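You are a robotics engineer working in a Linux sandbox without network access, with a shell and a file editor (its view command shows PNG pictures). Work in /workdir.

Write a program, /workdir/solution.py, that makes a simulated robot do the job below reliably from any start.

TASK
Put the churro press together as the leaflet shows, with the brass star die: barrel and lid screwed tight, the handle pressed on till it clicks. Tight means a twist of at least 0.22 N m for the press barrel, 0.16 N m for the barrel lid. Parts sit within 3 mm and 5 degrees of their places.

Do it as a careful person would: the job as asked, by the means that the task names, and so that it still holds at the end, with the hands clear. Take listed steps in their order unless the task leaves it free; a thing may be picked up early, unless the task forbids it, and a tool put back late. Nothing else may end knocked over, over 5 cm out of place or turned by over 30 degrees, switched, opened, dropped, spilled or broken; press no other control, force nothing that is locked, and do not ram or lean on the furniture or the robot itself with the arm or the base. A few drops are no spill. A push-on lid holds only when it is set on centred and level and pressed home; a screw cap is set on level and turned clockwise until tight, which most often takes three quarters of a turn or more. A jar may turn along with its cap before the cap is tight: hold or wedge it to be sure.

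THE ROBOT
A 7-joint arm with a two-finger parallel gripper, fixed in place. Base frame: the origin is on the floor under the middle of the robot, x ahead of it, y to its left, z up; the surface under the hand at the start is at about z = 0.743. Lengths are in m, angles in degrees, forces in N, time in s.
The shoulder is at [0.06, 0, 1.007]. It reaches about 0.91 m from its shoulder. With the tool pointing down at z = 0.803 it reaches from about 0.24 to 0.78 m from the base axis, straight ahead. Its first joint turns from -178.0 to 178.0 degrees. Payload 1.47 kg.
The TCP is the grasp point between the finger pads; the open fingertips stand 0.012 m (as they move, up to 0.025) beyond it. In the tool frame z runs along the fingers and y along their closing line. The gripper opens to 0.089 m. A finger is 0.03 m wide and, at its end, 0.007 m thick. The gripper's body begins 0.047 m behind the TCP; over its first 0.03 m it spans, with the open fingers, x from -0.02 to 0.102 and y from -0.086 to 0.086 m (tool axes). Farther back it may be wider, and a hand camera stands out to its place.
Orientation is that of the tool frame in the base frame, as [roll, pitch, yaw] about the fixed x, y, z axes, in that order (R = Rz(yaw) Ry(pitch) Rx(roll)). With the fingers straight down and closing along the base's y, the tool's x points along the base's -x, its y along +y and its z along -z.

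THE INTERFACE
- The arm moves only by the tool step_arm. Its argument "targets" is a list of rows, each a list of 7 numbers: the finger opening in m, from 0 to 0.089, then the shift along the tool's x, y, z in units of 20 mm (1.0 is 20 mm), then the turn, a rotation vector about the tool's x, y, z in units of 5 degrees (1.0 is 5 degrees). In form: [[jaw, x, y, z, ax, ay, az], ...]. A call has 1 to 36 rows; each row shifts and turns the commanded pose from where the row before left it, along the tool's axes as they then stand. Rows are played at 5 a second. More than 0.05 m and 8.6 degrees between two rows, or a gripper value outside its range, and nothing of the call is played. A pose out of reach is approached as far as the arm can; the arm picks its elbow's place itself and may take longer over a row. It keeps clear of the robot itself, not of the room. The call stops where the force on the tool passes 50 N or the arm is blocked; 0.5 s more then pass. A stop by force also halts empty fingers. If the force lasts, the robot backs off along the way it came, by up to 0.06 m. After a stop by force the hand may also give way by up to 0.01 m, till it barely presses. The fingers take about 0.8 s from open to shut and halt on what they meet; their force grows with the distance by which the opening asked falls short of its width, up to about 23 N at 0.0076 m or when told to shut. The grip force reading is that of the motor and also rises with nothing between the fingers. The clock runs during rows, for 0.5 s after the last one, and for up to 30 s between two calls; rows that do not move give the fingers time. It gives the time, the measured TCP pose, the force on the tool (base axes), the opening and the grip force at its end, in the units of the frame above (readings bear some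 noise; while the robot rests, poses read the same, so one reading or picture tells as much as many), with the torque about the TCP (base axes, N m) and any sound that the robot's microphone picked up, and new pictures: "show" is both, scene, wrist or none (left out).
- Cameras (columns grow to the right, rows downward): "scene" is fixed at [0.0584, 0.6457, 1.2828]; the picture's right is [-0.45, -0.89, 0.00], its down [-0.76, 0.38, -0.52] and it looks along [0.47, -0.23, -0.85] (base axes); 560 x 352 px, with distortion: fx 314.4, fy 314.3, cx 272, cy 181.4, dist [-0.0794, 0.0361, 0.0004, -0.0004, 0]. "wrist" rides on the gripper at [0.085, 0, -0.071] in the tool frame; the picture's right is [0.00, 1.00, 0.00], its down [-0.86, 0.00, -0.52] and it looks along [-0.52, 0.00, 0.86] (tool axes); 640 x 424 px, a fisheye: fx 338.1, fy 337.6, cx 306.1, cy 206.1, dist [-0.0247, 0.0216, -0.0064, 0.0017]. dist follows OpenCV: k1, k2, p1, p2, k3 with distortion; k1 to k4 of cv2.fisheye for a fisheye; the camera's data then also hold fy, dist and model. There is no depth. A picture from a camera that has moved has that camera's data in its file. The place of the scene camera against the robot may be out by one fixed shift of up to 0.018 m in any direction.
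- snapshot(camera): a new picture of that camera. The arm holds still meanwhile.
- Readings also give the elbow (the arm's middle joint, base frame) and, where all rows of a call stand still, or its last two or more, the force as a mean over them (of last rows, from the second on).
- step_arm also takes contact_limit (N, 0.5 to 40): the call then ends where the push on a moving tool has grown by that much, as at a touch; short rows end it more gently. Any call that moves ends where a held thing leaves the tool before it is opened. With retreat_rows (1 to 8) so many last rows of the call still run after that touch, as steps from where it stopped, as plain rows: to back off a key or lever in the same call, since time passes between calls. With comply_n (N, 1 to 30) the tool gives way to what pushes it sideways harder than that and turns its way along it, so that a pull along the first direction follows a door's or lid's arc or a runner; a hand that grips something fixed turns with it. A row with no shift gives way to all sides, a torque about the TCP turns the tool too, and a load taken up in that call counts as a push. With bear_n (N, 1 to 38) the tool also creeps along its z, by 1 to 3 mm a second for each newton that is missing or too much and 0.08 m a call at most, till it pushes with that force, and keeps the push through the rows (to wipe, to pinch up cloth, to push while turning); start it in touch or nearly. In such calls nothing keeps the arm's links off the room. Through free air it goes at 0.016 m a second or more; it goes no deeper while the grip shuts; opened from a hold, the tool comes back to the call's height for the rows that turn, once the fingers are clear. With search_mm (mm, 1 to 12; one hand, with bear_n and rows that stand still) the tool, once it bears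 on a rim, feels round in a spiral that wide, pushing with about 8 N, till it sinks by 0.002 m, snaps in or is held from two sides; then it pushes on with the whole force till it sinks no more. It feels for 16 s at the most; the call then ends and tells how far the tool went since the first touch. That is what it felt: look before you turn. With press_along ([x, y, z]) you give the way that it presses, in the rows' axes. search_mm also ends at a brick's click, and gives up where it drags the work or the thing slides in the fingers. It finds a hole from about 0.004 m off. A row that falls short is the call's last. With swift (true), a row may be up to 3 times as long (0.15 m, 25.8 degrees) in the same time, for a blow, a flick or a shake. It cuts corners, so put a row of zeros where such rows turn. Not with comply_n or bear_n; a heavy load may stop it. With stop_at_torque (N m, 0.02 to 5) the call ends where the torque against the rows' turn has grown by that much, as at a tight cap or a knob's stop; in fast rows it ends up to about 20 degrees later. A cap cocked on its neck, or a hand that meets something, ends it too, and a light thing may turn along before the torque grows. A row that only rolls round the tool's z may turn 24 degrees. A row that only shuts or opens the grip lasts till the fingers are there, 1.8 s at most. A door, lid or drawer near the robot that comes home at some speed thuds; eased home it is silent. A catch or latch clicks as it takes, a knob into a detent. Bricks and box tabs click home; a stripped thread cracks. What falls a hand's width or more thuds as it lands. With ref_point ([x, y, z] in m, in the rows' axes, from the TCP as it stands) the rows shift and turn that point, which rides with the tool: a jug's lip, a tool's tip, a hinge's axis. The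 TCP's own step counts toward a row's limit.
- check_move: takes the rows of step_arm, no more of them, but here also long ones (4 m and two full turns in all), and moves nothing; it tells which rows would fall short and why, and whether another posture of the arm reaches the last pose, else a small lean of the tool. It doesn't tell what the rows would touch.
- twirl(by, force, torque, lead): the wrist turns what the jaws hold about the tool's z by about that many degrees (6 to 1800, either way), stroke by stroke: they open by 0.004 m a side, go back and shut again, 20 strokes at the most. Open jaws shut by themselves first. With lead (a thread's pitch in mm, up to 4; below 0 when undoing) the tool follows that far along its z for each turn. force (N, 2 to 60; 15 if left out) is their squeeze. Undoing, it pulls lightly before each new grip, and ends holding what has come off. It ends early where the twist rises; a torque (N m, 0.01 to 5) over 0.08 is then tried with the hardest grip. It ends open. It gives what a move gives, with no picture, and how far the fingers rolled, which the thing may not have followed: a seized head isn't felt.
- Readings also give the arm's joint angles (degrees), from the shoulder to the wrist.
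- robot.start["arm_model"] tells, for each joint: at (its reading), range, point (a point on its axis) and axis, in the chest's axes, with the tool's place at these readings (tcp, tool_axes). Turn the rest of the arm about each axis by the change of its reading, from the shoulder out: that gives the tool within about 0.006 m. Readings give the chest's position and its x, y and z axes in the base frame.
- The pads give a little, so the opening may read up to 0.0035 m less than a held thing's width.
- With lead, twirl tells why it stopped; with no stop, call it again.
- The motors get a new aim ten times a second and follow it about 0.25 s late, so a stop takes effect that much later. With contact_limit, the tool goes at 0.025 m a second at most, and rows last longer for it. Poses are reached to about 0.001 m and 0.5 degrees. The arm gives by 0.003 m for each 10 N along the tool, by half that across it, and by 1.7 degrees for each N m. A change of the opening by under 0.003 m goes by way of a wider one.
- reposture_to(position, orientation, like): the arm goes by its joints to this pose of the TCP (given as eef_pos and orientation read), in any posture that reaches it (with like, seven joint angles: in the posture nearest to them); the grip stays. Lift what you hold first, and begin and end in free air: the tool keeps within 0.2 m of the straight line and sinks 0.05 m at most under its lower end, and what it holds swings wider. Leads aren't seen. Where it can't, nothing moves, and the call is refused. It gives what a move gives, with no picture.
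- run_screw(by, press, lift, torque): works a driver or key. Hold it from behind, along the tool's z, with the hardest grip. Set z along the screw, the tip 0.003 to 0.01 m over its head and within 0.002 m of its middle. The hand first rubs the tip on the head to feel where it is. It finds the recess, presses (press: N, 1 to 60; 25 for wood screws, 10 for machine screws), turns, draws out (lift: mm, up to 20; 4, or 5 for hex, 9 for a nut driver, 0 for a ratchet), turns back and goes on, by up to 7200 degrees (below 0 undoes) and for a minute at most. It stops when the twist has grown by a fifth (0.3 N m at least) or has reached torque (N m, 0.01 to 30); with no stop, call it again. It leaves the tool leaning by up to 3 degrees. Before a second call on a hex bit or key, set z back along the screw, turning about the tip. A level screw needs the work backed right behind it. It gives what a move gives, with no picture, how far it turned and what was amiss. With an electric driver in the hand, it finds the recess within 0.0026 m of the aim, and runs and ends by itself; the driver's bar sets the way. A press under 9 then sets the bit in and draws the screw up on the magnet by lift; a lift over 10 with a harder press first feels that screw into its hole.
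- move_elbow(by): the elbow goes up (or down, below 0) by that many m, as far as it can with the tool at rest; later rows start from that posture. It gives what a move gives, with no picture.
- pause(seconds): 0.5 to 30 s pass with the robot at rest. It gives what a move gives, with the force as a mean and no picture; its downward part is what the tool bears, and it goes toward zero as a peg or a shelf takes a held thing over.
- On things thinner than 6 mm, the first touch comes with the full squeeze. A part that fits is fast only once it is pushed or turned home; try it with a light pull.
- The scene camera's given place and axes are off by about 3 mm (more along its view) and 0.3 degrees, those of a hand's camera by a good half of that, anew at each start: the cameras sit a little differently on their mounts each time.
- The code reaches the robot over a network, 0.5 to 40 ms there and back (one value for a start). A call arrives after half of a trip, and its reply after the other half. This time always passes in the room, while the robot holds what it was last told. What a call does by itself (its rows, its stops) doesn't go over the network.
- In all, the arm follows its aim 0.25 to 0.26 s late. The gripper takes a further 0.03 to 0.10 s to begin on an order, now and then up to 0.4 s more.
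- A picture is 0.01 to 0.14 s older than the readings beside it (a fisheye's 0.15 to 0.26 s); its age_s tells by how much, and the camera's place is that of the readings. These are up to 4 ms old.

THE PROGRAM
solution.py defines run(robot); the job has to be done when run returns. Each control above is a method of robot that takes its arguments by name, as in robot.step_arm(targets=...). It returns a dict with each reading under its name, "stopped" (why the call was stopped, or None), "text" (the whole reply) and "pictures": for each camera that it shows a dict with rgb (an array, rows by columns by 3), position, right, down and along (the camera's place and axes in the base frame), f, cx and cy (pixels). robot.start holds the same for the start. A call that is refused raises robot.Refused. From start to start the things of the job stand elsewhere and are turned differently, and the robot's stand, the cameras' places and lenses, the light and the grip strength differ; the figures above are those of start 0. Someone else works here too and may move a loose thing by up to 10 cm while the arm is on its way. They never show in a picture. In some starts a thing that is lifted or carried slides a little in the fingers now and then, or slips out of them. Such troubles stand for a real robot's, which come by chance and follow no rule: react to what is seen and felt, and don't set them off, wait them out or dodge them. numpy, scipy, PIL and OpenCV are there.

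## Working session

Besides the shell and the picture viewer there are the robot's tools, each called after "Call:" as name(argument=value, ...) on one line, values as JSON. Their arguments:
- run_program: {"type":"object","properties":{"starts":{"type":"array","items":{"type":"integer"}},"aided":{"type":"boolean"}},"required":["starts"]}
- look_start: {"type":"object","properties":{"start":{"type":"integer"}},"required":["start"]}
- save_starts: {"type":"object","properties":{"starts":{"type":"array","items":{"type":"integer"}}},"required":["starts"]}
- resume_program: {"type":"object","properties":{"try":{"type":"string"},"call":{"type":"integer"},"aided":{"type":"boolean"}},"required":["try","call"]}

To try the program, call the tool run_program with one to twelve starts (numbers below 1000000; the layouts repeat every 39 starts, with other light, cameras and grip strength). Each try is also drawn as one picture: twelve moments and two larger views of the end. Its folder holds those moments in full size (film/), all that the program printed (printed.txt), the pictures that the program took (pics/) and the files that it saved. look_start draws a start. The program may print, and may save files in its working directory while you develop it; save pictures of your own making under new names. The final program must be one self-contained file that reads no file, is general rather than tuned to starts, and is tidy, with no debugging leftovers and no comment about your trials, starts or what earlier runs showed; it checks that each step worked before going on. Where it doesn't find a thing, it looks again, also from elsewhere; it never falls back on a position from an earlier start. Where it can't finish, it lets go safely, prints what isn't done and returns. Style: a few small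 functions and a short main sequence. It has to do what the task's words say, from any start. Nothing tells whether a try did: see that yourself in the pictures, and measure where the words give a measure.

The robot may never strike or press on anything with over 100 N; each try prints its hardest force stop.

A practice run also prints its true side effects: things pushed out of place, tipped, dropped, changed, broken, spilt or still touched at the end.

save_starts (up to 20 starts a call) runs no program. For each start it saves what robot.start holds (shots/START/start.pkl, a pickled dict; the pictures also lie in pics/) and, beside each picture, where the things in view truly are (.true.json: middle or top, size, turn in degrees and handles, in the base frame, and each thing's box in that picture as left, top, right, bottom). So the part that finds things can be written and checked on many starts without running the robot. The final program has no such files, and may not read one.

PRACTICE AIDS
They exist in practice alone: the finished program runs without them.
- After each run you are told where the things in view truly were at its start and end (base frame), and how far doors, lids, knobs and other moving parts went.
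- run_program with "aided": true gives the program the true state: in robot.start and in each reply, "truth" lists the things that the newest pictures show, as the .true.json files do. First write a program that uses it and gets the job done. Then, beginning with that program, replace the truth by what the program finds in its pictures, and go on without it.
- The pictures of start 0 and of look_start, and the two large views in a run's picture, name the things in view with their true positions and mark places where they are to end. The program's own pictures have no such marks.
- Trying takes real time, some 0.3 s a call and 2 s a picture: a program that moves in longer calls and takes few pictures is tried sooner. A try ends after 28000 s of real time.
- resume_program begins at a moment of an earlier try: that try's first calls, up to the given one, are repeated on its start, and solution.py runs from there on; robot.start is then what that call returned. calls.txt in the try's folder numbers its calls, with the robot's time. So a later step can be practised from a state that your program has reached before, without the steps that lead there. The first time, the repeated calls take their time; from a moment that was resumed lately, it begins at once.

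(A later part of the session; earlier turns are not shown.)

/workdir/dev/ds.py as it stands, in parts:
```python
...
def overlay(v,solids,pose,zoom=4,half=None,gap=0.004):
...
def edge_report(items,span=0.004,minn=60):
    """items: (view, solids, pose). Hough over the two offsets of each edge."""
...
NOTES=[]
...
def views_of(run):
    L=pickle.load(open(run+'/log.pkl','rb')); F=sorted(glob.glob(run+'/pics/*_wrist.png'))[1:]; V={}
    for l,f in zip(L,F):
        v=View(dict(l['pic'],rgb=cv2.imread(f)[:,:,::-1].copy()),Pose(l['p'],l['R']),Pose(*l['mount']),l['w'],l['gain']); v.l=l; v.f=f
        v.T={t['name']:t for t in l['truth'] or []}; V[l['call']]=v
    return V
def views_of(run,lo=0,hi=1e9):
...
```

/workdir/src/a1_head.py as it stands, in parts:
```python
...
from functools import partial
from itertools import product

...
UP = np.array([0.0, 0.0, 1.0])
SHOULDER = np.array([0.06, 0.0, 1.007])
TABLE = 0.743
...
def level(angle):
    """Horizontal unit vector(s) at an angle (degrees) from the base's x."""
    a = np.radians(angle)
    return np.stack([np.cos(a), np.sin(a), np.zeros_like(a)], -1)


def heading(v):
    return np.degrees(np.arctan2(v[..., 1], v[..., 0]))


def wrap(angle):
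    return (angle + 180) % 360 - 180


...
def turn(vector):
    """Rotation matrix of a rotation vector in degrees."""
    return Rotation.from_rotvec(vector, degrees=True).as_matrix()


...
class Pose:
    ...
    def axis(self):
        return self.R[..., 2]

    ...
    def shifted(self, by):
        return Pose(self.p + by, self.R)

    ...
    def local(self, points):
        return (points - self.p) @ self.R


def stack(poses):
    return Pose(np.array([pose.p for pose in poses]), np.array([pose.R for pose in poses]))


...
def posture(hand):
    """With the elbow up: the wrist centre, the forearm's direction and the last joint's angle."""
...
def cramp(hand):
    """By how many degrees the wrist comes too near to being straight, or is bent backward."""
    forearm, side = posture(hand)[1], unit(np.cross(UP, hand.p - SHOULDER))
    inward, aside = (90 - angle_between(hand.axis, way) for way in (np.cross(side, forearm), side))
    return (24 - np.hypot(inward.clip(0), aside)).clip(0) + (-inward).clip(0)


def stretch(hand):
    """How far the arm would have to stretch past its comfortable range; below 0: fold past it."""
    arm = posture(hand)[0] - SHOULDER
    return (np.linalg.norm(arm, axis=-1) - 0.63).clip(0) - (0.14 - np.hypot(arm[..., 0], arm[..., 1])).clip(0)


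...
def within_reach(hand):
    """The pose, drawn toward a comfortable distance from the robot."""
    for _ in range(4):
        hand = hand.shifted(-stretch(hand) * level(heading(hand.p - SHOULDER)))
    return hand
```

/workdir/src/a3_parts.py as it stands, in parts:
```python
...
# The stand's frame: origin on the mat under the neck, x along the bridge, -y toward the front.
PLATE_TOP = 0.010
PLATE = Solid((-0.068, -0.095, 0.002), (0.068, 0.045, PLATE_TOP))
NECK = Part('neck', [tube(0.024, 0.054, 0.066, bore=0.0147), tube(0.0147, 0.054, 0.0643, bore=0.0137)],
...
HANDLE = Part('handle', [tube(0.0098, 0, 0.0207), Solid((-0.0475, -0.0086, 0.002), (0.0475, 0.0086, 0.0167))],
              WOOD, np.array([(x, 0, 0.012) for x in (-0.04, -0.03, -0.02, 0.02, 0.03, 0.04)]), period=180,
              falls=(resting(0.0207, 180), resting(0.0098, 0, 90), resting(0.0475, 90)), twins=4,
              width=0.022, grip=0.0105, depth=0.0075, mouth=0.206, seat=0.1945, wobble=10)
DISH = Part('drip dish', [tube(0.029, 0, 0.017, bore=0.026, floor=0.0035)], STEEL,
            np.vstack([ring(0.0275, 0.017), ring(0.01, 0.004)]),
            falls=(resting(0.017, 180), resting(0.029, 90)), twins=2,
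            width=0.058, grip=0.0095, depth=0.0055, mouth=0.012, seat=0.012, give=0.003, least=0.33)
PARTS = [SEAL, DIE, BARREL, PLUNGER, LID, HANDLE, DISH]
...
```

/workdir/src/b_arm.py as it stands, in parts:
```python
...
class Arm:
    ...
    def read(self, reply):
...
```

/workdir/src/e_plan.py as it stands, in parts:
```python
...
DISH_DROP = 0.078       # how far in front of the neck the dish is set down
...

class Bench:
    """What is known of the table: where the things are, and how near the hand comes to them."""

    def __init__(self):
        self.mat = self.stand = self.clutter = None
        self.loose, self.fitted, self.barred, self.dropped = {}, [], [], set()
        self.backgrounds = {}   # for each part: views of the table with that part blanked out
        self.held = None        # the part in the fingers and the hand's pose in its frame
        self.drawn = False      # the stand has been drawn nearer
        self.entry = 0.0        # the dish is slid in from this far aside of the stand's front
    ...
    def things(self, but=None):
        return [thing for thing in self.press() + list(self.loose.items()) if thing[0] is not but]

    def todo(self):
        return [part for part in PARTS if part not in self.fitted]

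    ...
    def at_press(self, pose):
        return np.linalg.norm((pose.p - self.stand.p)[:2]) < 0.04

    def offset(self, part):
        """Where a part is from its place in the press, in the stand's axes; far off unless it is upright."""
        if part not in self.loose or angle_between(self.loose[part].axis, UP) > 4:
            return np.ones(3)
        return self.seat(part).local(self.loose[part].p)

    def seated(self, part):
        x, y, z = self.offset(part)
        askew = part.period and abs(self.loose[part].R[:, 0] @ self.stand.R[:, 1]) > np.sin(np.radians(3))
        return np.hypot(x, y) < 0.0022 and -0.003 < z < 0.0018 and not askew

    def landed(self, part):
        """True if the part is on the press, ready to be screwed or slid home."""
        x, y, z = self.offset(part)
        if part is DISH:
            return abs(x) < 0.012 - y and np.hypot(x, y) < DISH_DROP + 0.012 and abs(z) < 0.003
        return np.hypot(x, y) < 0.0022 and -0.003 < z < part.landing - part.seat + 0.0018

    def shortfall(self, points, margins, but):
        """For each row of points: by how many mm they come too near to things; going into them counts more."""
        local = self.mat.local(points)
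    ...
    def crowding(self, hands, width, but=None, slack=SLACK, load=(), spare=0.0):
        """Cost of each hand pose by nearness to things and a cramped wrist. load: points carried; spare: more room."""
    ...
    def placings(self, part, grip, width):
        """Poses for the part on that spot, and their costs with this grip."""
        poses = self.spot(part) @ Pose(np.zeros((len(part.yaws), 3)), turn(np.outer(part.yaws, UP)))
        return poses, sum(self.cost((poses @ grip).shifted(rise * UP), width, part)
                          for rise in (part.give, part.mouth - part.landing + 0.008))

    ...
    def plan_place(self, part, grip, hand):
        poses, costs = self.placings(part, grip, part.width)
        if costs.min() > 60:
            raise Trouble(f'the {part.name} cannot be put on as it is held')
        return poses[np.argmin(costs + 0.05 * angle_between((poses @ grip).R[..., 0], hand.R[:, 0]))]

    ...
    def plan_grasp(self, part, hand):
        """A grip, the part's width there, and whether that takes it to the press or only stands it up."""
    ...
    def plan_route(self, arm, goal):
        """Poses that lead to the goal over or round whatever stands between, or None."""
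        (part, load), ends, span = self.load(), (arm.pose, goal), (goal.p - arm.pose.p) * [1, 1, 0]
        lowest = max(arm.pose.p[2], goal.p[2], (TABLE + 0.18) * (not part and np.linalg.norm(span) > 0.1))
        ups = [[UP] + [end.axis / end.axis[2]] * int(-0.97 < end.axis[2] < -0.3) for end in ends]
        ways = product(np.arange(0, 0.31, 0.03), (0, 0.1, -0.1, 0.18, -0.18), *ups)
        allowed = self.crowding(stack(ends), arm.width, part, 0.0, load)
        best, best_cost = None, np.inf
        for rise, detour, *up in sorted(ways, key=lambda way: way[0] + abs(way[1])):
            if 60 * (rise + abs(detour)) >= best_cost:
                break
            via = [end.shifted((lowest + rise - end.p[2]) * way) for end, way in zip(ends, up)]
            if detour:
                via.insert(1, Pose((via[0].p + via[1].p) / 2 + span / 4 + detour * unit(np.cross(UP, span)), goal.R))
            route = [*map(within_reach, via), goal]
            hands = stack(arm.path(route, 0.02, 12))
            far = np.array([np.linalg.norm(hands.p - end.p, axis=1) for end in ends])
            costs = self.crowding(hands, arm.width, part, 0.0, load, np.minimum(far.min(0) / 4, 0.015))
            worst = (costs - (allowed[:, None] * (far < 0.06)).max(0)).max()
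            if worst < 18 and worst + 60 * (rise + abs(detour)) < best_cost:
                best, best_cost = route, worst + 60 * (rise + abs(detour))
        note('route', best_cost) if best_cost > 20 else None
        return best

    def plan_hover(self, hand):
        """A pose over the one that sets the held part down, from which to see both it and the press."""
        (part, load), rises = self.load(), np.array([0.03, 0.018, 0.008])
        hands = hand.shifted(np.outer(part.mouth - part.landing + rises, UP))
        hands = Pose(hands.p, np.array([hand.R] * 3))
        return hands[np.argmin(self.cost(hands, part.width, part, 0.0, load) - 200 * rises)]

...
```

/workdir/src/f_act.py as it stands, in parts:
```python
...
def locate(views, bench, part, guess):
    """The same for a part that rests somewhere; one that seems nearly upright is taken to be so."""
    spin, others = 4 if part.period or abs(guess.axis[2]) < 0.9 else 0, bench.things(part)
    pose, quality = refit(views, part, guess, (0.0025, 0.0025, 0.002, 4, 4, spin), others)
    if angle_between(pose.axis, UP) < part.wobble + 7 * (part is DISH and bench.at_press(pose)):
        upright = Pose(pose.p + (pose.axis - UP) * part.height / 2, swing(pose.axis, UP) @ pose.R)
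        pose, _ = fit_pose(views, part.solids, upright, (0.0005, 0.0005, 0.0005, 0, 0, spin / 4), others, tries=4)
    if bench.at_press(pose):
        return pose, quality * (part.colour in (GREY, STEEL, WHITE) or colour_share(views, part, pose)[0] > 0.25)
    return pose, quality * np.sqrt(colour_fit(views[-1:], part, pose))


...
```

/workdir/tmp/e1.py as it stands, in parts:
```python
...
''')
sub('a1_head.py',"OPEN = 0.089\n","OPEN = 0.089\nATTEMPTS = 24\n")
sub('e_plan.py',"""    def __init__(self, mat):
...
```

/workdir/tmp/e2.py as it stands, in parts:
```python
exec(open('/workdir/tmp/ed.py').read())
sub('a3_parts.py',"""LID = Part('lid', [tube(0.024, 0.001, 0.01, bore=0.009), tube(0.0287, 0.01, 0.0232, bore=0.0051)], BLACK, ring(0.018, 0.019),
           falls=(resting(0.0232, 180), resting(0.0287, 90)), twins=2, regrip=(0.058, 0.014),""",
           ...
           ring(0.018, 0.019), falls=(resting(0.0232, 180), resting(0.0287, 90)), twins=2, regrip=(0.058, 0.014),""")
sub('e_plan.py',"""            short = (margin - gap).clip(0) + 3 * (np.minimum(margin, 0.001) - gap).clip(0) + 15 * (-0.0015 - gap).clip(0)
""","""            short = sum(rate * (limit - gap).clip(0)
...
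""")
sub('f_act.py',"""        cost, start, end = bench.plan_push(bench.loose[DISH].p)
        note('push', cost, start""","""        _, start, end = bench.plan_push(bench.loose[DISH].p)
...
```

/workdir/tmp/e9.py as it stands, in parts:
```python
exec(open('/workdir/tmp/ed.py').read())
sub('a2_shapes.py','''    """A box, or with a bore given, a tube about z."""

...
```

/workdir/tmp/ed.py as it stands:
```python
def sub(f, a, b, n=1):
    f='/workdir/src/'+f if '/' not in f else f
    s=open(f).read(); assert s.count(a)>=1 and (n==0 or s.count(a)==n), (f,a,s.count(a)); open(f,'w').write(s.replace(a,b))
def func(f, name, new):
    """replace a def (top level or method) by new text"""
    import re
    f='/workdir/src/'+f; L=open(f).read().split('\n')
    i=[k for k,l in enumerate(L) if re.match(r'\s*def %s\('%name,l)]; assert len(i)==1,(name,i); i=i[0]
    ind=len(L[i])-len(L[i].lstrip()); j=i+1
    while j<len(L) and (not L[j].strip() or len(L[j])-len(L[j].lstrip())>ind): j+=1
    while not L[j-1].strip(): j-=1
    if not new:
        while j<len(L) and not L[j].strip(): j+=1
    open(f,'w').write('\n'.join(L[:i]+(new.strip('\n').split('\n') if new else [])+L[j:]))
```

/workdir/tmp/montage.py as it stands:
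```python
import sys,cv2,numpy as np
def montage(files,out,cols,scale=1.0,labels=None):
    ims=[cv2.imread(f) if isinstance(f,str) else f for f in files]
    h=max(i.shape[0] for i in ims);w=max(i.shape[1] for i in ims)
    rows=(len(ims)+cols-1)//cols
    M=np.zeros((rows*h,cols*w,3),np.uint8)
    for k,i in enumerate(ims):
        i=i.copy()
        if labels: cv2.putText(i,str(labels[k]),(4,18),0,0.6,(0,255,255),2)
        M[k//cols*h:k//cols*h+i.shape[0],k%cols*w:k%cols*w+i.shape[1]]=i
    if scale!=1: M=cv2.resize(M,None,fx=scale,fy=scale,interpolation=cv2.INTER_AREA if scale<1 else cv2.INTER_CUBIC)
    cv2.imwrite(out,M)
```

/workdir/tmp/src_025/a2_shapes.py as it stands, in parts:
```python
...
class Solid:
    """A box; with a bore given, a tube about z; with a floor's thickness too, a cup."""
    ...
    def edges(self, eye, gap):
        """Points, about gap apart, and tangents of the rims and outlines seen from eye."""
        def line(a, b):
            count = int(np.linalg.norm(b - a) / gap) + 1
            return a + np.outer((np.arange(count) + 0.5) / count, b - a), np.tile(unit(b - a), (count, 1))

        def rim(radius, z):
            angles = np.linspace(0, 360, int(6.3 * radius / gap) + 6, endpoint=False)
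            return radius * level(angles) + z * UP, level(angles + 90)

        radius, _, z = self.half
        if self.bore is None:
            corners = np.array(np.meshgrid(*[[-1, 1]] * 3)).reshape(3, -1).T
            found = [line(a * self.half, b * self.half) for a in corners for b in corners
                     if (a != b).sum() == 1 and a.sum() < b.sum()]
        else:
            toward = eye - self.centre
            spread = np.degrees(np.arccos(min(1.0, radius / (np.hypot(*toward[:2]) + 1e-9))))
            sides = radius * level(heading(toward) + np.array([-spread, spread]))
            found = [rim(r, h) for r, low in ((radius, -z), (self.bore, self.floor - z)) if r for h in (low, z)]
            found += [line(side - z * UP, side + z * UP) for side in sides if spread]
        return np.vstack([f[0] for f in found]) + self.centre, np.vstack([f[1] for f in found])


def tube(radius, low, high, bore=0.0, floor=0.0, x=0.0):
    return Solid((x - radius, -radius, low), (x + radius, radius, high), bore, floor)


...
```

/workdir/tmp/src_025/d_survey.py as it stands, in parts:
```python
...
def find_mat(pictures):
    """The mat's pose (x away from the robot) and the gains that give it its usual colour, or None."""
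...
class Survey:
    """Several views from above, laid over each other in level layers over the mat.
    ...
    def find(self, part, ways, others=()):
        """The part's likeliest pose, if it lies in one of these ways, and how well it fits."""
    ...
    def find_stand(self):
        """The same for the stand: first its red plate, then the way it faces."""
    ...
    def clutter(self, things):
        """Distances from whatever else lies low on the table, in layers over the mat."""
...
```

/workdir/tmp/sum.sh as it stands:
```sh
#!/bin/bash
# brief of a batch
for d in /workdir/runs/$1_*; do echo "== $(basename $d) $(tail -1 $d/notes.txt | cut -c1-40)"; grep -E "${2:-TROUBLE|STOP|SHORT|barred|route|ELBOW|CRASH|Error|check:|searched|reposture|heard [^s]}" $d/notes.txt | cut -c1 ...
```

```bash
cd /workdir && cat > tmp/e3.py <<'E'
exec(open('/workdir/tmp/ed.py').read())
sub('a3_parts.py',"""PLATE_TOP = 0.010
PLATE = Solid((-0.068, -0.095, 0.002), (0.068, 0.045, PLATE_TOP))""","""PLATE_TOP = 0.0103
PLATE = Solid((-0.068, -0.095, 0.004), (0.068, 0.045, PLATE_TOP))""")
sub('a2_shapes.py',"""        \"\"\"Points, about gap apart, and tangents of the rims and outlines seen from eye.\"\"\"""",
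"""        \"\"\"Points, about gap apart, and tangents of the rims and outlines seen from eye.
        A box's edge between two faces that both show is left out, for it is rounded.\"\"\"""")
sub('a2_shapes.py',"""        radius, _, z = self.half
        if self.bore is None:
            corners = np.array(np.meshgrid(*[[-1, 1]] * 3)).reshape(3, -1).T
            found = [line(a * self.half, b * self.half) for a in corners for b in corners
                     if (a != b).sum() == 1 and a.sum() < b.sum()]
        else:
            toward = eye - self.centre
""","""        (radius, _, z), toward = self.half, eye - self.centre
        if self.bore is None:
            corners = np.array(list(product((-1, 1), repeat=3)))
            found = [line(a * self.half, b * self.half) for a, b in combinations(corners, 2)
                     if (a != b).sum() == 1 and ((a + b) / 2 * toward > self.half).sum() < 2]
        else:
""")
sub('a1_head.py',"from itertools import product","from itertools import combinations, product")
sub('f_act.py',"part.wobble + 7 * (part is DISH and bench.at_press(pose)):","part.wobble + 4.5 * bench.at_press(pose):")
func('e_plan.py','seated','''
    def seated(self, part):
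        x, y, z = self.offset(part)
        askew = part.period and abs(self.loose[part].R[:, 0] @ self.stand.R[:, 1]) > np.sin(np.radians(3))
        return np.hypot(x, y) < (0.0021 if part is DISH else 0.003) and -0.003 < z < 0.0018 and not askew
''')
func('e_plan.py','landed','''
    def landed(self, part):
        """True if the part is on the press, ready to be screwed, pressed or slid home."""
        x, y, z = self.offset(part)
        if part is DISH:
            return abs(x) < 0.012 - y and np.hypot(x, y) < DISH_DROP + 0.012 and abs(z) < 0.003
        highest = part.mouth if part is HANDLE else part.landing
        return np.hypot(x, y) < 0.003 and -0.003 < z < highest - part.seat + 0.0018
''')
E
python tmp/e3.py; ./build.sh; cat >> dev/ds.py <<'E'

class FakeArm(Arm):
    def __init__(s,pose,joints,width,mount): s.pose,s.joints,s.width,s.mount,s.jaw=pose,joints,width,mount,0.0
def bench_of(run,lo,hi,fitted):
    sv=list(views_of(run,lo,hi).values())[-5:]
    b=Bench(); b.mat=find_mat([v.picture for v in sv])[0]; S=Survey(sv,b.mat); b.stand=S.find_stand()[0]; b.fitted=PARTS[:fitted]
    for p in b.todo():
        pose,q=S.find(p,p.rests,b.things())
        if q>0.2: b.loose[p]=pose
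    b.clutter=S.clutter(b.things()); return b,sv
E
cat > tmp/x5.py <<'E'
exec(open('/workdir/dev/ds.py').read())
b,sv=bench_of('026_start34',716,733,6); print(b.stand,b.mat,b.loose[DISH].p)
v=list(views_of('026_start34',795,818).values())[-1]
b.entry=0; grip,w,d=b.plan_grasp(DISH,v.hand); print(NOTES)
hand=(b.loose[DISH]@grip).shifted(0.03*UP); b.held=DISH,grip; del b.loose[DISH]
arm=FakeArm(hand,[31.3, 47.1, 6.8, 75.0, 3.0, 71.1, 30.0],0.058,v.mount)
poses,costs=b.placings(DISH,grip,0.058); print(costs.round(0))
goal=b.plan_hover(b.plan_place(DISH,grip,hand)@grip); print(goal, posture(goal), stretch(goal))
part,load=b.load()
print(b.crowding(stack([hand,goal]),0.058,part,0.0,load))
for rise in np.arange(0,.31,.03):
    h=goal.shifted(rise*UP); w=within_reach(h)
    print(round(rise,2),b.crowding(stack([h,w]),0.058,part,0.0,load).round(1),b.crowding(stack([h,w]),0.058,part,0.0,load,0.015).round(1),stretch(h).round(3),cramp(h).round(1))
print(b.plan_route(arm,goal))
pickle.dump((b.mat.p,b.mat.R,b.stand.p,b.stand.R,b.clutter),open('/workdir/tmp/b34.pkl','wb'))
E
python tmp/x5.py
```

```text
1631 solution.py
Pose(p=array([0.4201, 0.4975, 0.743 ]), R=array([[-0.9731, -0.2304,  0.    ],
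       [ 0.2304, -0.9731,  0.    ],
       [-0.    ,  0.    ,  1.    ]])) Pose(p=array([0.45  , 0.4275, 0.743 ]), R=array([[ 0.7071, -0.7071,  0.    ],
       [ 0.7071,  0.7071,  0.    ],
       [ 0.    ,  0.    ,  1.    ]])) [0.5258 0.3763 0.7431]
[('plan', Part(name='drip dish', solids=[<__main__.Solid object at 0x7f62712174d0>], colour=((-0.1, 0.1), (-0.09, 0.1), (78, 400)), spots=array([[ 0.0275,  0.    ,  0.017 ],
       [ 0.0238,  0.0137,  0.017 ],
       [ 0.0138,  0.0238,  0.017 ],
       [ 0.    ,  0.0275,  0.017 ],
       [-0.0137,  0.0238,  0.017 ],
       [-0.0238,  0.0137,  0.017 ],
       [-0.0275,  0.    ,  0.017 ],
       [-0.0238, -0.0138,  0.017 ],
       [-0.0138, -0.0238,  0.017 ],
       [-0.    , -0.0275,  0.017 ],
       [ 0.0138, -0.0238,  0.017 ],
       [ 0.0238, -0.0138,  0.017 ],
       [ 0.01  ,  0.    ,  0.004 ],
       [ 0.0087,  0.005 ,  0.004 ],
       [ 0.005 ,  0.0087,  0.004 ],
       [ 0.    ,  0.01  ,  0.004 ],
       [-0.005 ,  0.0087,  0.004 ],
       [-0.0087,  0.005 ,  0.004 ],
       [-0.01  ,  0.    ,  0.004 ],
       [-0.0087, -0.005 ,  0.004 ],
       [-0.005 , -0.0087,  0.004 ],
       [-0.    , -0.01  ,  0.004 ],
       [ 0.005 , -0.0087,  0.004 ],
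       [ 0.0087, -0.005 ,  0.004 ]]), rests=(Pose(p=array([0., 0., 0.]), R=array([[1., 0., 0.],
       [0., 1., 0.],
       [0., 0., 1.]])),), falls=(Pose(p=array([0.   , 0.   , 0.017]), R=array([[-1.,  0.,  0.],
       [ 0.,  1.,  0.],
       [-0.,  0., -1.]])), Pose(p=array([0.   , 0.   , 0.029]), R=array([[ 0.,  0.,  1.],
       [ 0.,  1.,  0.],
       [-1.,  0.,  0.]]))), twins=2, period=0, width=0.058, grip=0.0095, depth=0.0055, regrip=(), mouth=0.012, seat=0.012, give=0.003, least=0.33, wobble=2.5, torque=0.0), np.float64(2.3), 15)]
[  0.  10.  42.  81. 129. 173. 222. 219. 186.  inf  inf  inf  inf  inf 230. 182. 181. 187. 186. 219. 222. 173. 129.  inf  inf  inf  inf  inf  inf  inf  inf  inf  inf  inf  inf  inf]
Pose(p=array([0.4357, 0.5766, 0.8097]), R=array([[-0.577 ,  0.802 ,  0.1546],
       [ 0.7747,  0.5974, -0.2076],
       [-0.2588, -0.    , -0.9659]])) (array([0.3644, 0.5601, 1.0575]), array([ 0.4563,  0.8397, -0.2944]), np.float64(-61.902396062731185)) 0.009475523449430034
[0. 0.]
0.0 [0.  2.2] [13.1 23. ] 0.009 0.0
0.03 [0. 2.] [10.2 22.5] 0.012 0.0
0.06 [0.  4.3] [ 9.1 26. ] 0.017 0.0
0.09 [ 0.  13.3] [ 9.8 36.4] 0.022 0.0
0.12 [ 0.  83.6] [  5.3 106.4] 0.029 0.0
0.15 [ 0. 87.] [  0.9 109.2] 0.038 0.0
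0.18 [0.  1.2] [ 0.  18.4] 0.047 0.0
0.21 [0. 0.] [0. 0.] 0.058 0.0
0.24 [0. 0.] [0. 0.] 0.07 0.0
0.27 [0. 0.] [0. 0.] 0.083 0.0
0.3 [0. 0.] [0. 0.] 0.096 0.0
None
```

View /workdir/runs/026_start34/film.png

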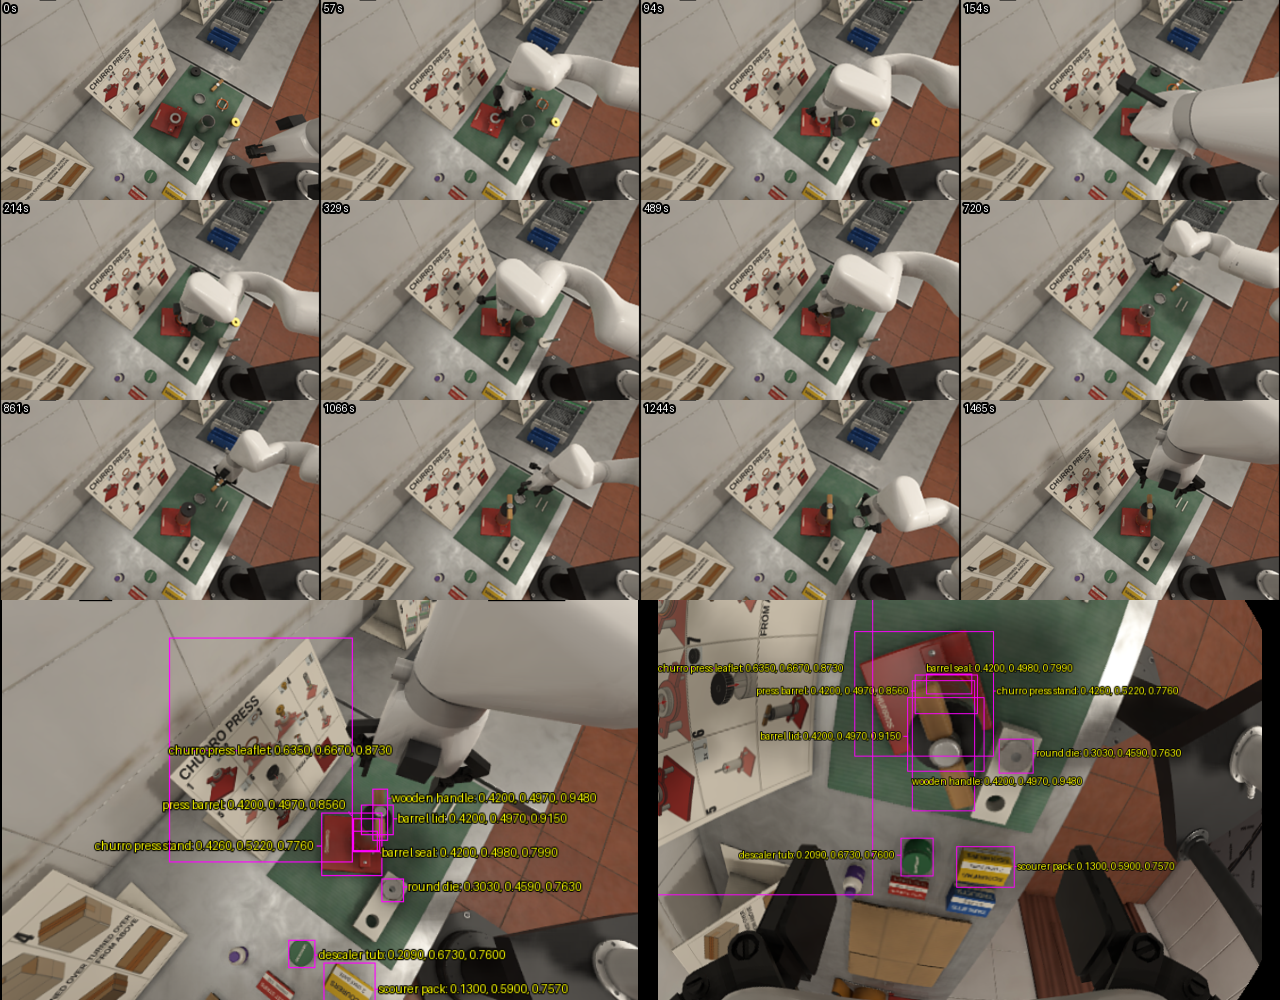

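```bash
cd /workdir && cat > tmp/e4.py <<'E'
exec(open('/workdir/tmp/ed.py').read())
sub('e_plan.py',"""        ups = [[UP] + [end.axis / end.axis[2]] * int(-0.97 < end.axis[2] < -0.3) for end in ends]
        ways = product(np.arange(0, 0.31, 0.03), (0, 0.1, -0.1, 0.18, -0.18), *ups)
""","""        ways = product(np.arange(0, 0.31, 0.03), (0, 0.1, -0.1, 0.18, -0.18), *map(ways_up, ends))
""")
sub('e_plan.py',"""class Bench:
""","""def ways_up(hand):
    \"\"\"Shifts, for each metre of rise, by which to leave a pose: straight up, back along leaning fingers,
    or, where the arm does not reach over it, slanting to either side.\"\"\"
    ways = [UP] + [hand.axis / hand.axis[2]] * int(-0.97 < hand.axis[2] < -0.3)
    if stretch(hand.shifted(0.12 * UP)) > 0.01:
        ways += list(UP + 0.7 * level(heading(hand.p - SHOULDER) + np.array([-105, 105])))
    return ways


class Bench:
""")
E
python tmp/e4.py; cat > tmp/x6.py <<'E'
exec(open('/workdir/dev/ds.py').read()); import time
b=Bench(); D=pickle.load(open('/workdir/tmp/b34.pkl','rb')); b.mat=Pose(*D[:2]); b.stand=Pose(*D[2:4]); b.clutter=D[4]; b.fitted=PARTS[:6]
v=list(views_of('026_start34',800,818).values())[-1]
for start in ([0.5258,0.3763,0.7431],[0.394,0.314,0.743],[0.25,0.55,0.743]):
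    b.held=None; b.loose[DISH]=Pose(np.array(start),np.eye(3))
    grip,w,d=b.plan_grasp(DISH,v.hand)
    hand=(b.loose[DISH]@grip).shifted(0.03*UP); b.held=DISH,grip; del b.loose[DISH]
    arm=FakeArm(hand,[0]*6+[float(posture(hand)[2])],0.058,v.mount)
    goal=b.plan_hover(b.plan_place(DISH,grip,hand)@grip); t=time.time(); NOTES.clear()
    r=b.plan_route(arm,goal); print(posture(hand)[2],posture(goal)[2],r and np.array([p.p for p in r]).round(3).tolist(),NOTES,time.time()-t)
E
python tmp/x6.py
```

```text
23.48340465983823 -61.9023960627312 [[0.518, 0.367, 1.02], [0.277, 0.571, 1.02], [0.436, 0.577, 0.81]] [] 9.868953227996826
23.90515662769768 -61.9023960627312 [[0.398, 0.315, 1.02], [0.277, 0.571, 1.02], [0.436, 0.577, 0.81]] [] 9.645613431930542
0.8141128874949369 -46.05179028606298 [[0.253, 0.559, 0.857], [0.385, 0.591, 0.857], [0.435, 0.583, 0.787]] [] 1.505298137664795
```

```bash
cd /workdir && cat > tmp/x7.py <<'E'
import os; os.environ['OMP_NUM_THREADS']=os.environ['OPENBLAS_NUM_THREADS']='1'
exec(open('/workdir/dev/ds.py').read()); cv2.setNumThreads(1)
cases=[c for c in pickle.load(open('/workdir/tmp/cases.pkl','rb')) if c['part']=='handle']
ims=[]
for c in cases[3::10][:6]:
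    vs=list(views_of(c['run'],c['calls'][0],c['calls'][1]).values()); t=vs[-1].T['wooden handle']
    pose=Pose(np.array([*c['after'][:2],TABLE+0.1945]),turn(t['yaw']*UP))
    ims.append(np.vstack([overlay(v,HANDLE.solids,pose)[:440,:440] for v in vs]))
cv2.imwrite('/workdir/tmp/a.png',np.hstack(ims[:4])); print(t)
E
python tmp/x7.py
```

```text
{'name': 'wooden handle', 'centre': [0.42, 0.497, 0.948], 'size': [0.096, 0.022, 0.021], 'yaw': 167.0, 'tilt': 0, 'foot_top_z': [0.937, 0.958]}
```

View /workdir/tmp/a.png

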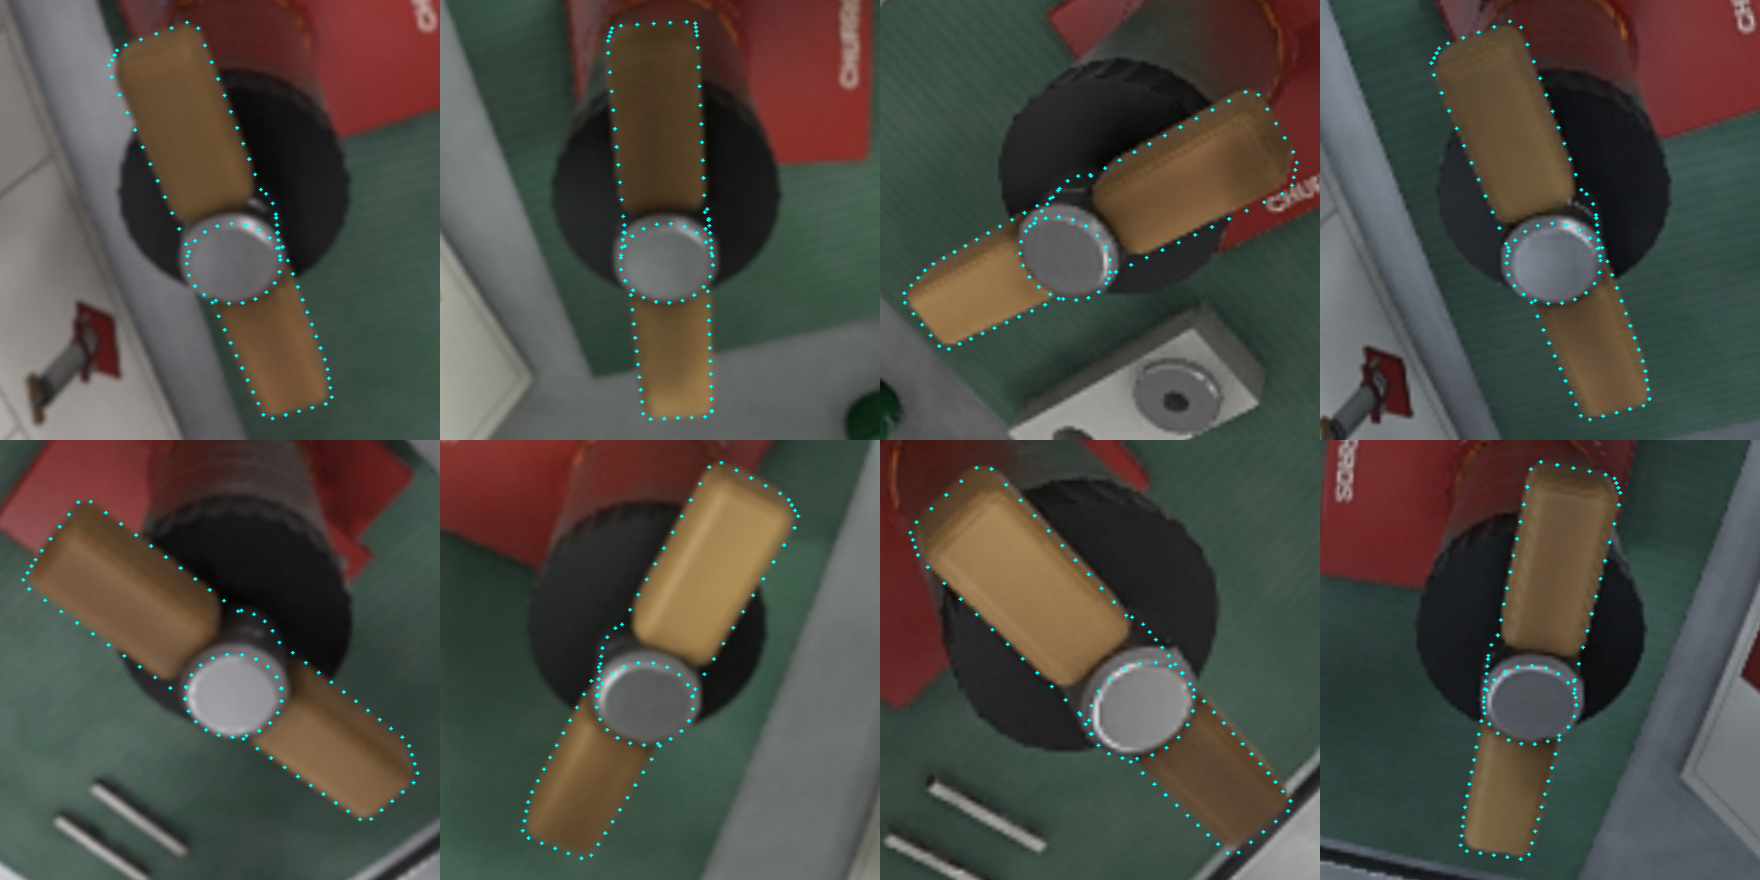

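```bash
cd /workdir && cat > tmp/x8.py <<'E'
import os; os.environ['OMP_NUM_THREADS']=os.environ['OPENBLAS_NUM_THREADS']='1'
exec(open('/workdir/dev/ds.py').read()); cv2.setNumThreads(1)
cases=[c for c in pickle.load(open('/workdir/tmp/cases.pkl','rb')) if c['part']=='handle']
items=[]
for c in cases[::2]:
    vs=list(views_of(c['run'],c['calls'][0],c['calls'][1]).values()); t=vs[-1].T['wooden handle']
    if t['tilt'] or abs(t['centre'][2]-0.948)>0.0005: continue
    pose=Pose(np.array([*(np.add(c['after'][:2],t['centre'][:2])/2),TABLE+0.1945]),turn(t['yaw']*UP))
    items+=[(v,HANDLE.solids,pose) for v in vs]
edge_report(items)
def test(name,solids):
    H=replace(HANDLE,solids=solids); E=[]
    for i in range(0,len(items),2):
        vs=[items[i][0],items[i+1][0]]; pose=items[i][2]
        b=Bench(); b.stand=Pose(pose.p*[1,1,0]+TABLE*UP,pose.R); b.fitted=PARTS[:5]
        p,q=locate(vs,b,H,pose.shifted(np.array([.0007,-.0005,.0005]))); d=pose.local(p.p)*1e3
        E.append([np.hypot(*d[:2]),d[2],abs(wrap(heading(p.R[:,0])-heading(pose.R[:,0]))),q])
    E=np.array(E); print(name,'xy',np.percentile(E[:,0],[50,90,100]).round(2),'z',np.percentile(E[:,1],[0,10,50,90,100]).round(2),'yaw',E[:,2].max().round(1),'q',np.percentile(E[:,3],[0,50]).round(2),flush=True)
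test('now',HANDLE.solids)
test('cap',[tube(0.0104, 0, 0.0198),Solid((-0.0468, -0.0084, 0.0025), (0.0468, 0.0084, 0.0162))])
E
python tmp/x8.py
```

```text
   0 ring 0.0098 0.0 n 284 now 0.03 | out +1.4 up +0.8 -> 0.37 | out only +1.2 -> 0.35
   0 ring 0.0098 0.0207 n 1664 now 0.24 | out +1.0 up -2.6 -> 0.43 | out only -0.8 -> 0.34
   0 side 0.0098 0 n 474 now 0.09 | out +1.4 up +0.0 -> 0.46 | out only +1.4 -> 0.46
   1 x 0.0475 0.002 n 303 now 0.31 | out +0.4 up +0.8 -> 0.34 | out only +0.2 -> 0.33
   1 x 0.0475 0.0167 n 468 now 0.31 | out +0.2 up -1.0 -> 0.49 | out only -0.4 -> 0.43
   1 y 0.0086 0.002 n 1655 now 0.36 | out +0.6 up +1.4 -> 0.40 | out only +0.2 -> 0.36
   1 y 0.0086 0.0167 n 1956 now 0.31 | out +0.2 up -1.6 -> 0.43 | out only -0.4 -> 0.38
now xy [0.45 0.73 1.  ] z [-1.72 -1.21 -0.86 -0.34 -0.32] yaw 0.5 q [0.44 0.53]
cap xy [0.97 1.45 1.6 ] z [-1.2  -0.83 -0.26  0.4   1.53] yaw 0.9 q [0.48 0.56]
```

```bash
cd /workdir && grep -h -B1 -A1 -E " (lowered|pressed|searched) handle" runs/02[46]_*/notes.txt | grep -E "heard|handle" | grep -v "held\|truth\|inspect" | cut -c1-120 | head -60
```

```text
456 664s heard snap
456 664s lowered handle -0.000242 (-0.7 0.3 2.3) None
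516 695s heard snap
516 695s lowered handle 0.0002924 (0.4 -0.6 0.5) row 7: contact
889 1261s heard snap
889 1261s lowered handle -0.0009252 (-1.2 -0.1 0.1) row 7: contact
976 1336s heard snap
976 1336s lowered handle -9.494e-05 (0.3 -0.9 2.1) None
1187 1690s lowered handle 0.0001675 (0.5 -0.7 1.1) None
1188 1691s pressed handle -0.0003217 (1.1 0.7 13.5) []
549 745s heard snap
549 745s lowered handle 0.0007761 (-0.1 -0.2 -0.1) row 7: contact
454 635s heard snap
454 635s lowered handle -0.00052 (1.0 -0.7 -1.8) row 7: contact
608 801s heard snap
608 801s lowered handle -4.871e-05 (-0.2 0.1 3.7) None
740 990s lowered handle 0.0007233 (0.8 -0.8 3.0) None
741 991s heard snap
741 991s pressed handle -0.003778 (-0.3 0.0 10.1) ['snap']
477 674s lowered handle 0.0009651 (0.5 -1.5 2.6) None
478 675s heard snap
478 675s pressed handle -0.002435 (-1.5 -2.3 10.7) ['snap']
457 645s heard snap
457 645s lowered handle -0.0006306 (0.7 -0.4 0.6) None
514 700s heard snap
514 700s lowered handle 0.0005526 (0.0 0.3 0.2) row 7: contact
499 691s lowered handle 0.0006981 (-0.9 0.4 1.6) None
500 692s heard snap
500 692s pressed handle -0.0008036 (-0.8 0.1 11.2) ['snap']
495 648s heard snap
495 648s lowered handle -9.289e-05 (0.4 0.7 2.9) None
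791 1105s lowered handle 0.01298 (0.4 -0.3 0.4) row 4: contact
792 1122s searched handle 0.01299 (0.5 -2.6 3.1) None
793 1123s lowered handle 0.01309 (0.0 -0.1 1.6) row 3: contact
808 1137s lowered handle 0.01446 (0.2 -0.8 1.4) row 4: contact
809 1154s searched handle 0.01435 (1.4 -0.8 5.4) None
810 1155s lowered handle 0.01446 (0.8 -0.8 1.2) row 3: contact
824 1168s lowered handle 0.01444 (0.2 0.4 1.5) row 4: contact
825 1185s searched handle 0.01455 (0.7 0.7 4.2) None
826 1186s lowered handle 0.01464 (0.3 0.7 0.5) row 3: contact
840 1199s lowered handle 0.01468 (-1.1 -0.4 1.1) row 4: contact
841 1216s searched handle 0.0147 (-0.3 0.1 4.3) None
842 1218s lowered handle 0.01479 (0.2 -0.5 1.5) row 3: contact
856 1230s lowered handle 0.01452 (-0.9 -1.2 0.4) row 4: contact
857 1247s searched handle 0.01441 (0.6 -0.1 4.0) None
858 1248s lowered handle 0.01441 (0.3 0.6 1.7) row 3: contact
858 1248s TROUBLE the handle would not go in
931 1347s lowered handle 0.01564 (-0.2 0.0 0.8) row 4: contact
932 1364s searched handle 0.01595 (0.7 -0.9 5.0) None
933 1365s lowered handle 0.01595 (0.2 -0.4 1.4) row 3: contact
942 1373s lowered handle 0.0147 (-0.4 0.3 0.9) row 3: contact
943 1390s searched handle 0.0145 (-1.0 -1.2 4.8) None
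944 1391s lowered handle 0.01459 (-0.8 0.2 0.8) row 3: contact
956 1402s lowered handle 0.01505 (0.9 -0.1 0.6) row 3: contact
957 1419s searched handle 0.01496 (1.7 0.2 3.9) None
958 1420s lowered handle 0.01515 (0.1 -0.9 2.0) row 3: contact
972 1432s lowered handle 0.01586 (0.0 -0.3 0.4) row 3: contact
973 1450s searched handle 0.01566 (0.5 -0.9 5.0) None
974 1451s lowered handle 0.01576 (1.3 -0.8 1.3) row 2: contact
988 1463s lowered handle 0.01596 (-0.3 -0.5 0.0) row 3: contact
```

```bash
cd /workdir && for s in 28 32 35 38; do echo "== $s"; grep -vE 'refound|twin' runs/026_start$s/notes.txt | grep -B3 -A2 TROUBLE | cut -c1-165; done; grep -h heard runs/02[456]_*/notes.txt | awk '{print $4,$5,$6}' | sort | uniq -c; tmp/sum.sh 026 'SHORT|barred|route|ELBOW|check:|searched|reposture|backed' 130 6
```

```text
== 28
438 582s inspect lid 0.6558 [0.3688 0.4049 0.9026 t0.0 y-56.6] err(-0.2 -0.1 -0.9) T t0 y10.0
448 600s truth wooden handle [0.503, 0.467, 0.753] -> [0.494, 0.372, 0.753] tilt 0
448 600s located handle 0 [0.5030 0.4645 0.7404 t0.0 y113.5] err(9.0 92.5 -2.1) T t0 y-60.0
448 600s TROUBLE the handle is not where it was
466 622s stand 0.2922 [0.3685 0.4044 0.7430 t0.0 y-57.2] err(-0.5 -0.2) y-57.0
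477 654s located handle 0.4452 [0.4930 0.3711 0.7618 t175.8 y-60.6] err(-0.3 -0.5 -1.7) T t0 y-60.0
== 32
360 471s reached (-0.1 -0.3 -0.2)
361 473s gripped 0.058 0.0581 [23.0, 50.0, 18.0, 78.0, -16.0, 55.0, -130.0]
362 476s STOP row 4: the held thing left the tool [0.59, 0.378, 0.805]
362 476s TROUBLE the lid did not come up with the hand
380 499s stand 0.3296 [0.4869 0.4927 0.7430 t0.0 y-60.1] err(-0.8 -0.8) y-60.0
391 527s located lid 0.4743 [0.5890 0.3746 0.7429 t0.0 y45.0] err(0.0 -0.4 0.4) T t0 y15.0
== 35
187 219s reached (0.0 0.0 0.5)
188 221s gripped 0.056 0.056 [100.0, -11.0, -50.0, 148.0, -15.0, 36.0, -93.0]
191 224s STOP row 3: the held thing left the tool [0.305, 0.295, 0.886]
191 224s TROUBLE a move fell short: row 3: the held thing left the tool
197 235s truth press barrel [0.307, 0.298, 0.797] -> [0.303, 0.296, 0.797] tilt 3
209 245s stand 0.405 [0.4177 0.5565 0.7430 t0.0 y-42.8] err(0.6 0.2) y-43.0
--
375 494s gripped 0.01 0.0099 [80.0, 50.0, -2.0, 59.0, -6.0, 69.0, 77.0]
378 501s heard thud
378 501s STOP row 21: the held thing left the tool [0.407, 0.55, 1.062]
378 501s TROUBLE a move fell short: row 21: the held thing left the tool
382 505s truth press plunger [0.215, 0.673, 0.809] -> [0.307, 0.584, 0.809] tilt 0
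394 515s stand 0.3006 [0.4189 0.5563 0.7430 t0.0 y-43.6] err(0.5 0.3) y-44.0
--
462 606s inspect plunger 0.4121 [0.4185 0.5560 0.8164 t0.0 y46.4] err(-0.5 -0.0 -0.6) T t0 y-5.0
467 616s truth barrel lid [0.347, 0.724, 0.754] -> [0.301, 0.798, 0.754] tilt 7
472 622s located lid 0 [0.3529 0.7221 0.7416 t0.0 y44.9] err(51.9 -75.9 -0.9) T t7 y-79.0
472 622s TROUBLE the lid is not where it was
490 644s stand 0.3035 [0.4184 0.5560 0.7430 t0.0 y-43.7] err(0.0 0.1) y-44.0
501 673s located lid 0.6254 [0.3020 0.7972 0.7423 t6.8 y45.0] err(0.1 0.3 -0.2) T t7 y-79.0
--
521 694s gripped 0.058 0.0576 [71.0, 74.0, 3.0, 44.0, 14.0, 31.0, -35.0]
527 703s held lid 0.5285 [0.4187 0.5561 0.9779 t0.7 y46.0] err(-0.4 -0.0 -0.6) T t1 y-78.0 (-0.3 0.0 -0.1)
527 703s press 0.1342 [0.4188 0.5556 0.7430 t0.0 y-43.6] err(0.4 -0.4) y-44.0
527 703s TROUBLE the press is not where it was
527 703s rest lid 4.483 [0.5780 0.4126 0.7420 t0.0 y30.0] err(159.0 -143.4 -236.5) T t1 y-78.0
539 729s truth barrel lid [0.419, 0.556, 0.99] -> [0.578, 0.412, 0.754] tilt 0
== 38
44 64s truth barrel seal [0.26, 0.448, 0.745] -> [0.225, 0.464, 0.745] tilt 0
49 73s truth barrel seal [0.225, 0.464, 0.745] -> [0.219, 0.467, 0.745] tilt 0
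49 73s located seal 0.003918 [0.2416 0.4562 0.7537 t10.0 y44.7] err(22.9 -10.8 10.7) T t0 y-54.0
49 73s TROUBLE the seal is not where it was
67 95s stand 0.5598 [0.3348 0.5968 0.7430 t0.0 y-47.3] err(0.5 -0.2) y-47.0
67 95s shift None
     30 snap  
     21 thud  
      1 thud, thud 
      1 thud, thud, thud
== 026_start19 642 870s end cpu 100.6
590 786s backed 0.02
619 831s backed 0.02
== 026_start27 1156 1742s lowered handle 0.01475 (0.2 -
792 1122s searched handle 0.01299 (0.5 -2.6 3.1) None
809 1154s searched handle 0.01435 (1.4 -0.8 5.4) None
825 1185s searched handle 0.01455 (0.7 0.7 4.2) None
841 1216s searched handle 0.0147 (-0.3 0.1 4.3) None
857 1247s searched handle 0.01441 (0.6 -0.1 4.0) None
932 1364s searched handle 0.01595 (0.7 -0.9 5.0) None
== 026_start28 695 1023s end cpu 140.2
605 844s backed 0.02
637 903s backed 0.02
== 026_start29 593 890s end cpu 103.5
== 026_start31 651 898s end cpu 103.2
324 414s searched plunger 0.01236 (0.6 -0.7 -1.1) None
== 026_start32 694 1000s end cpu 112.9
81 105s searched seal 0.001429 (0.4 -0.4 -0.2) row 3: it sank and bears again, or is held from two sides
141 184s searched star die 0.002692 (1.6 1.6 -1.0) row 3: it sank and bears again, or is held from two sides
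== 026_start33 715 964s end cpu 102.6
== 026_start34 1027 1465s end cpu 231.7
52 80s SHORT 0.01379 0.8984 [53.3, 36.5, 0.8, 90.4, 0.3, 52.9, 32.5] model roll 32.2 stretch 0
54 84s SHORT 0.01365 0 [52.7, 33.4, 0.2, 89.2, -0.2, 57.4, 32.4] model roll 33.57 stretch 0
261 341s searched star die 0.003228 (0.3 -0.6 1.0) row 3: it sank and bears again, or is held from two sides
819 1091s route inf
819 1091s barred False [31.3, 47.1, 6.8, 75.0, 3.0, 71.1, 30.0]
819 1091s route inf
== 026_start35 833 1201s end cpu 147
265 329s searched barrel 0.005173 (-0.3 -3.1 -2.3) None
== 026_start36 637 896s end cpu 97.93
540 732s route 21.07
== 026_start37 800 1092s end cpu 136.6
786 1074s SHORT 0.007864 0.2393 [49.7, 25.3, 1.5, 84.3, 3.4, 69.4, 94.5] model roll 94.03 stretch 0
788 1077s SHORT 0.009357 0.3606 [49.5, 24.8, 1.5, 80.8, 3.2, 73.8, 94.6] model roll 94.22 stretch 0
== 026_start38 767 1049s end cpu 113.5
```

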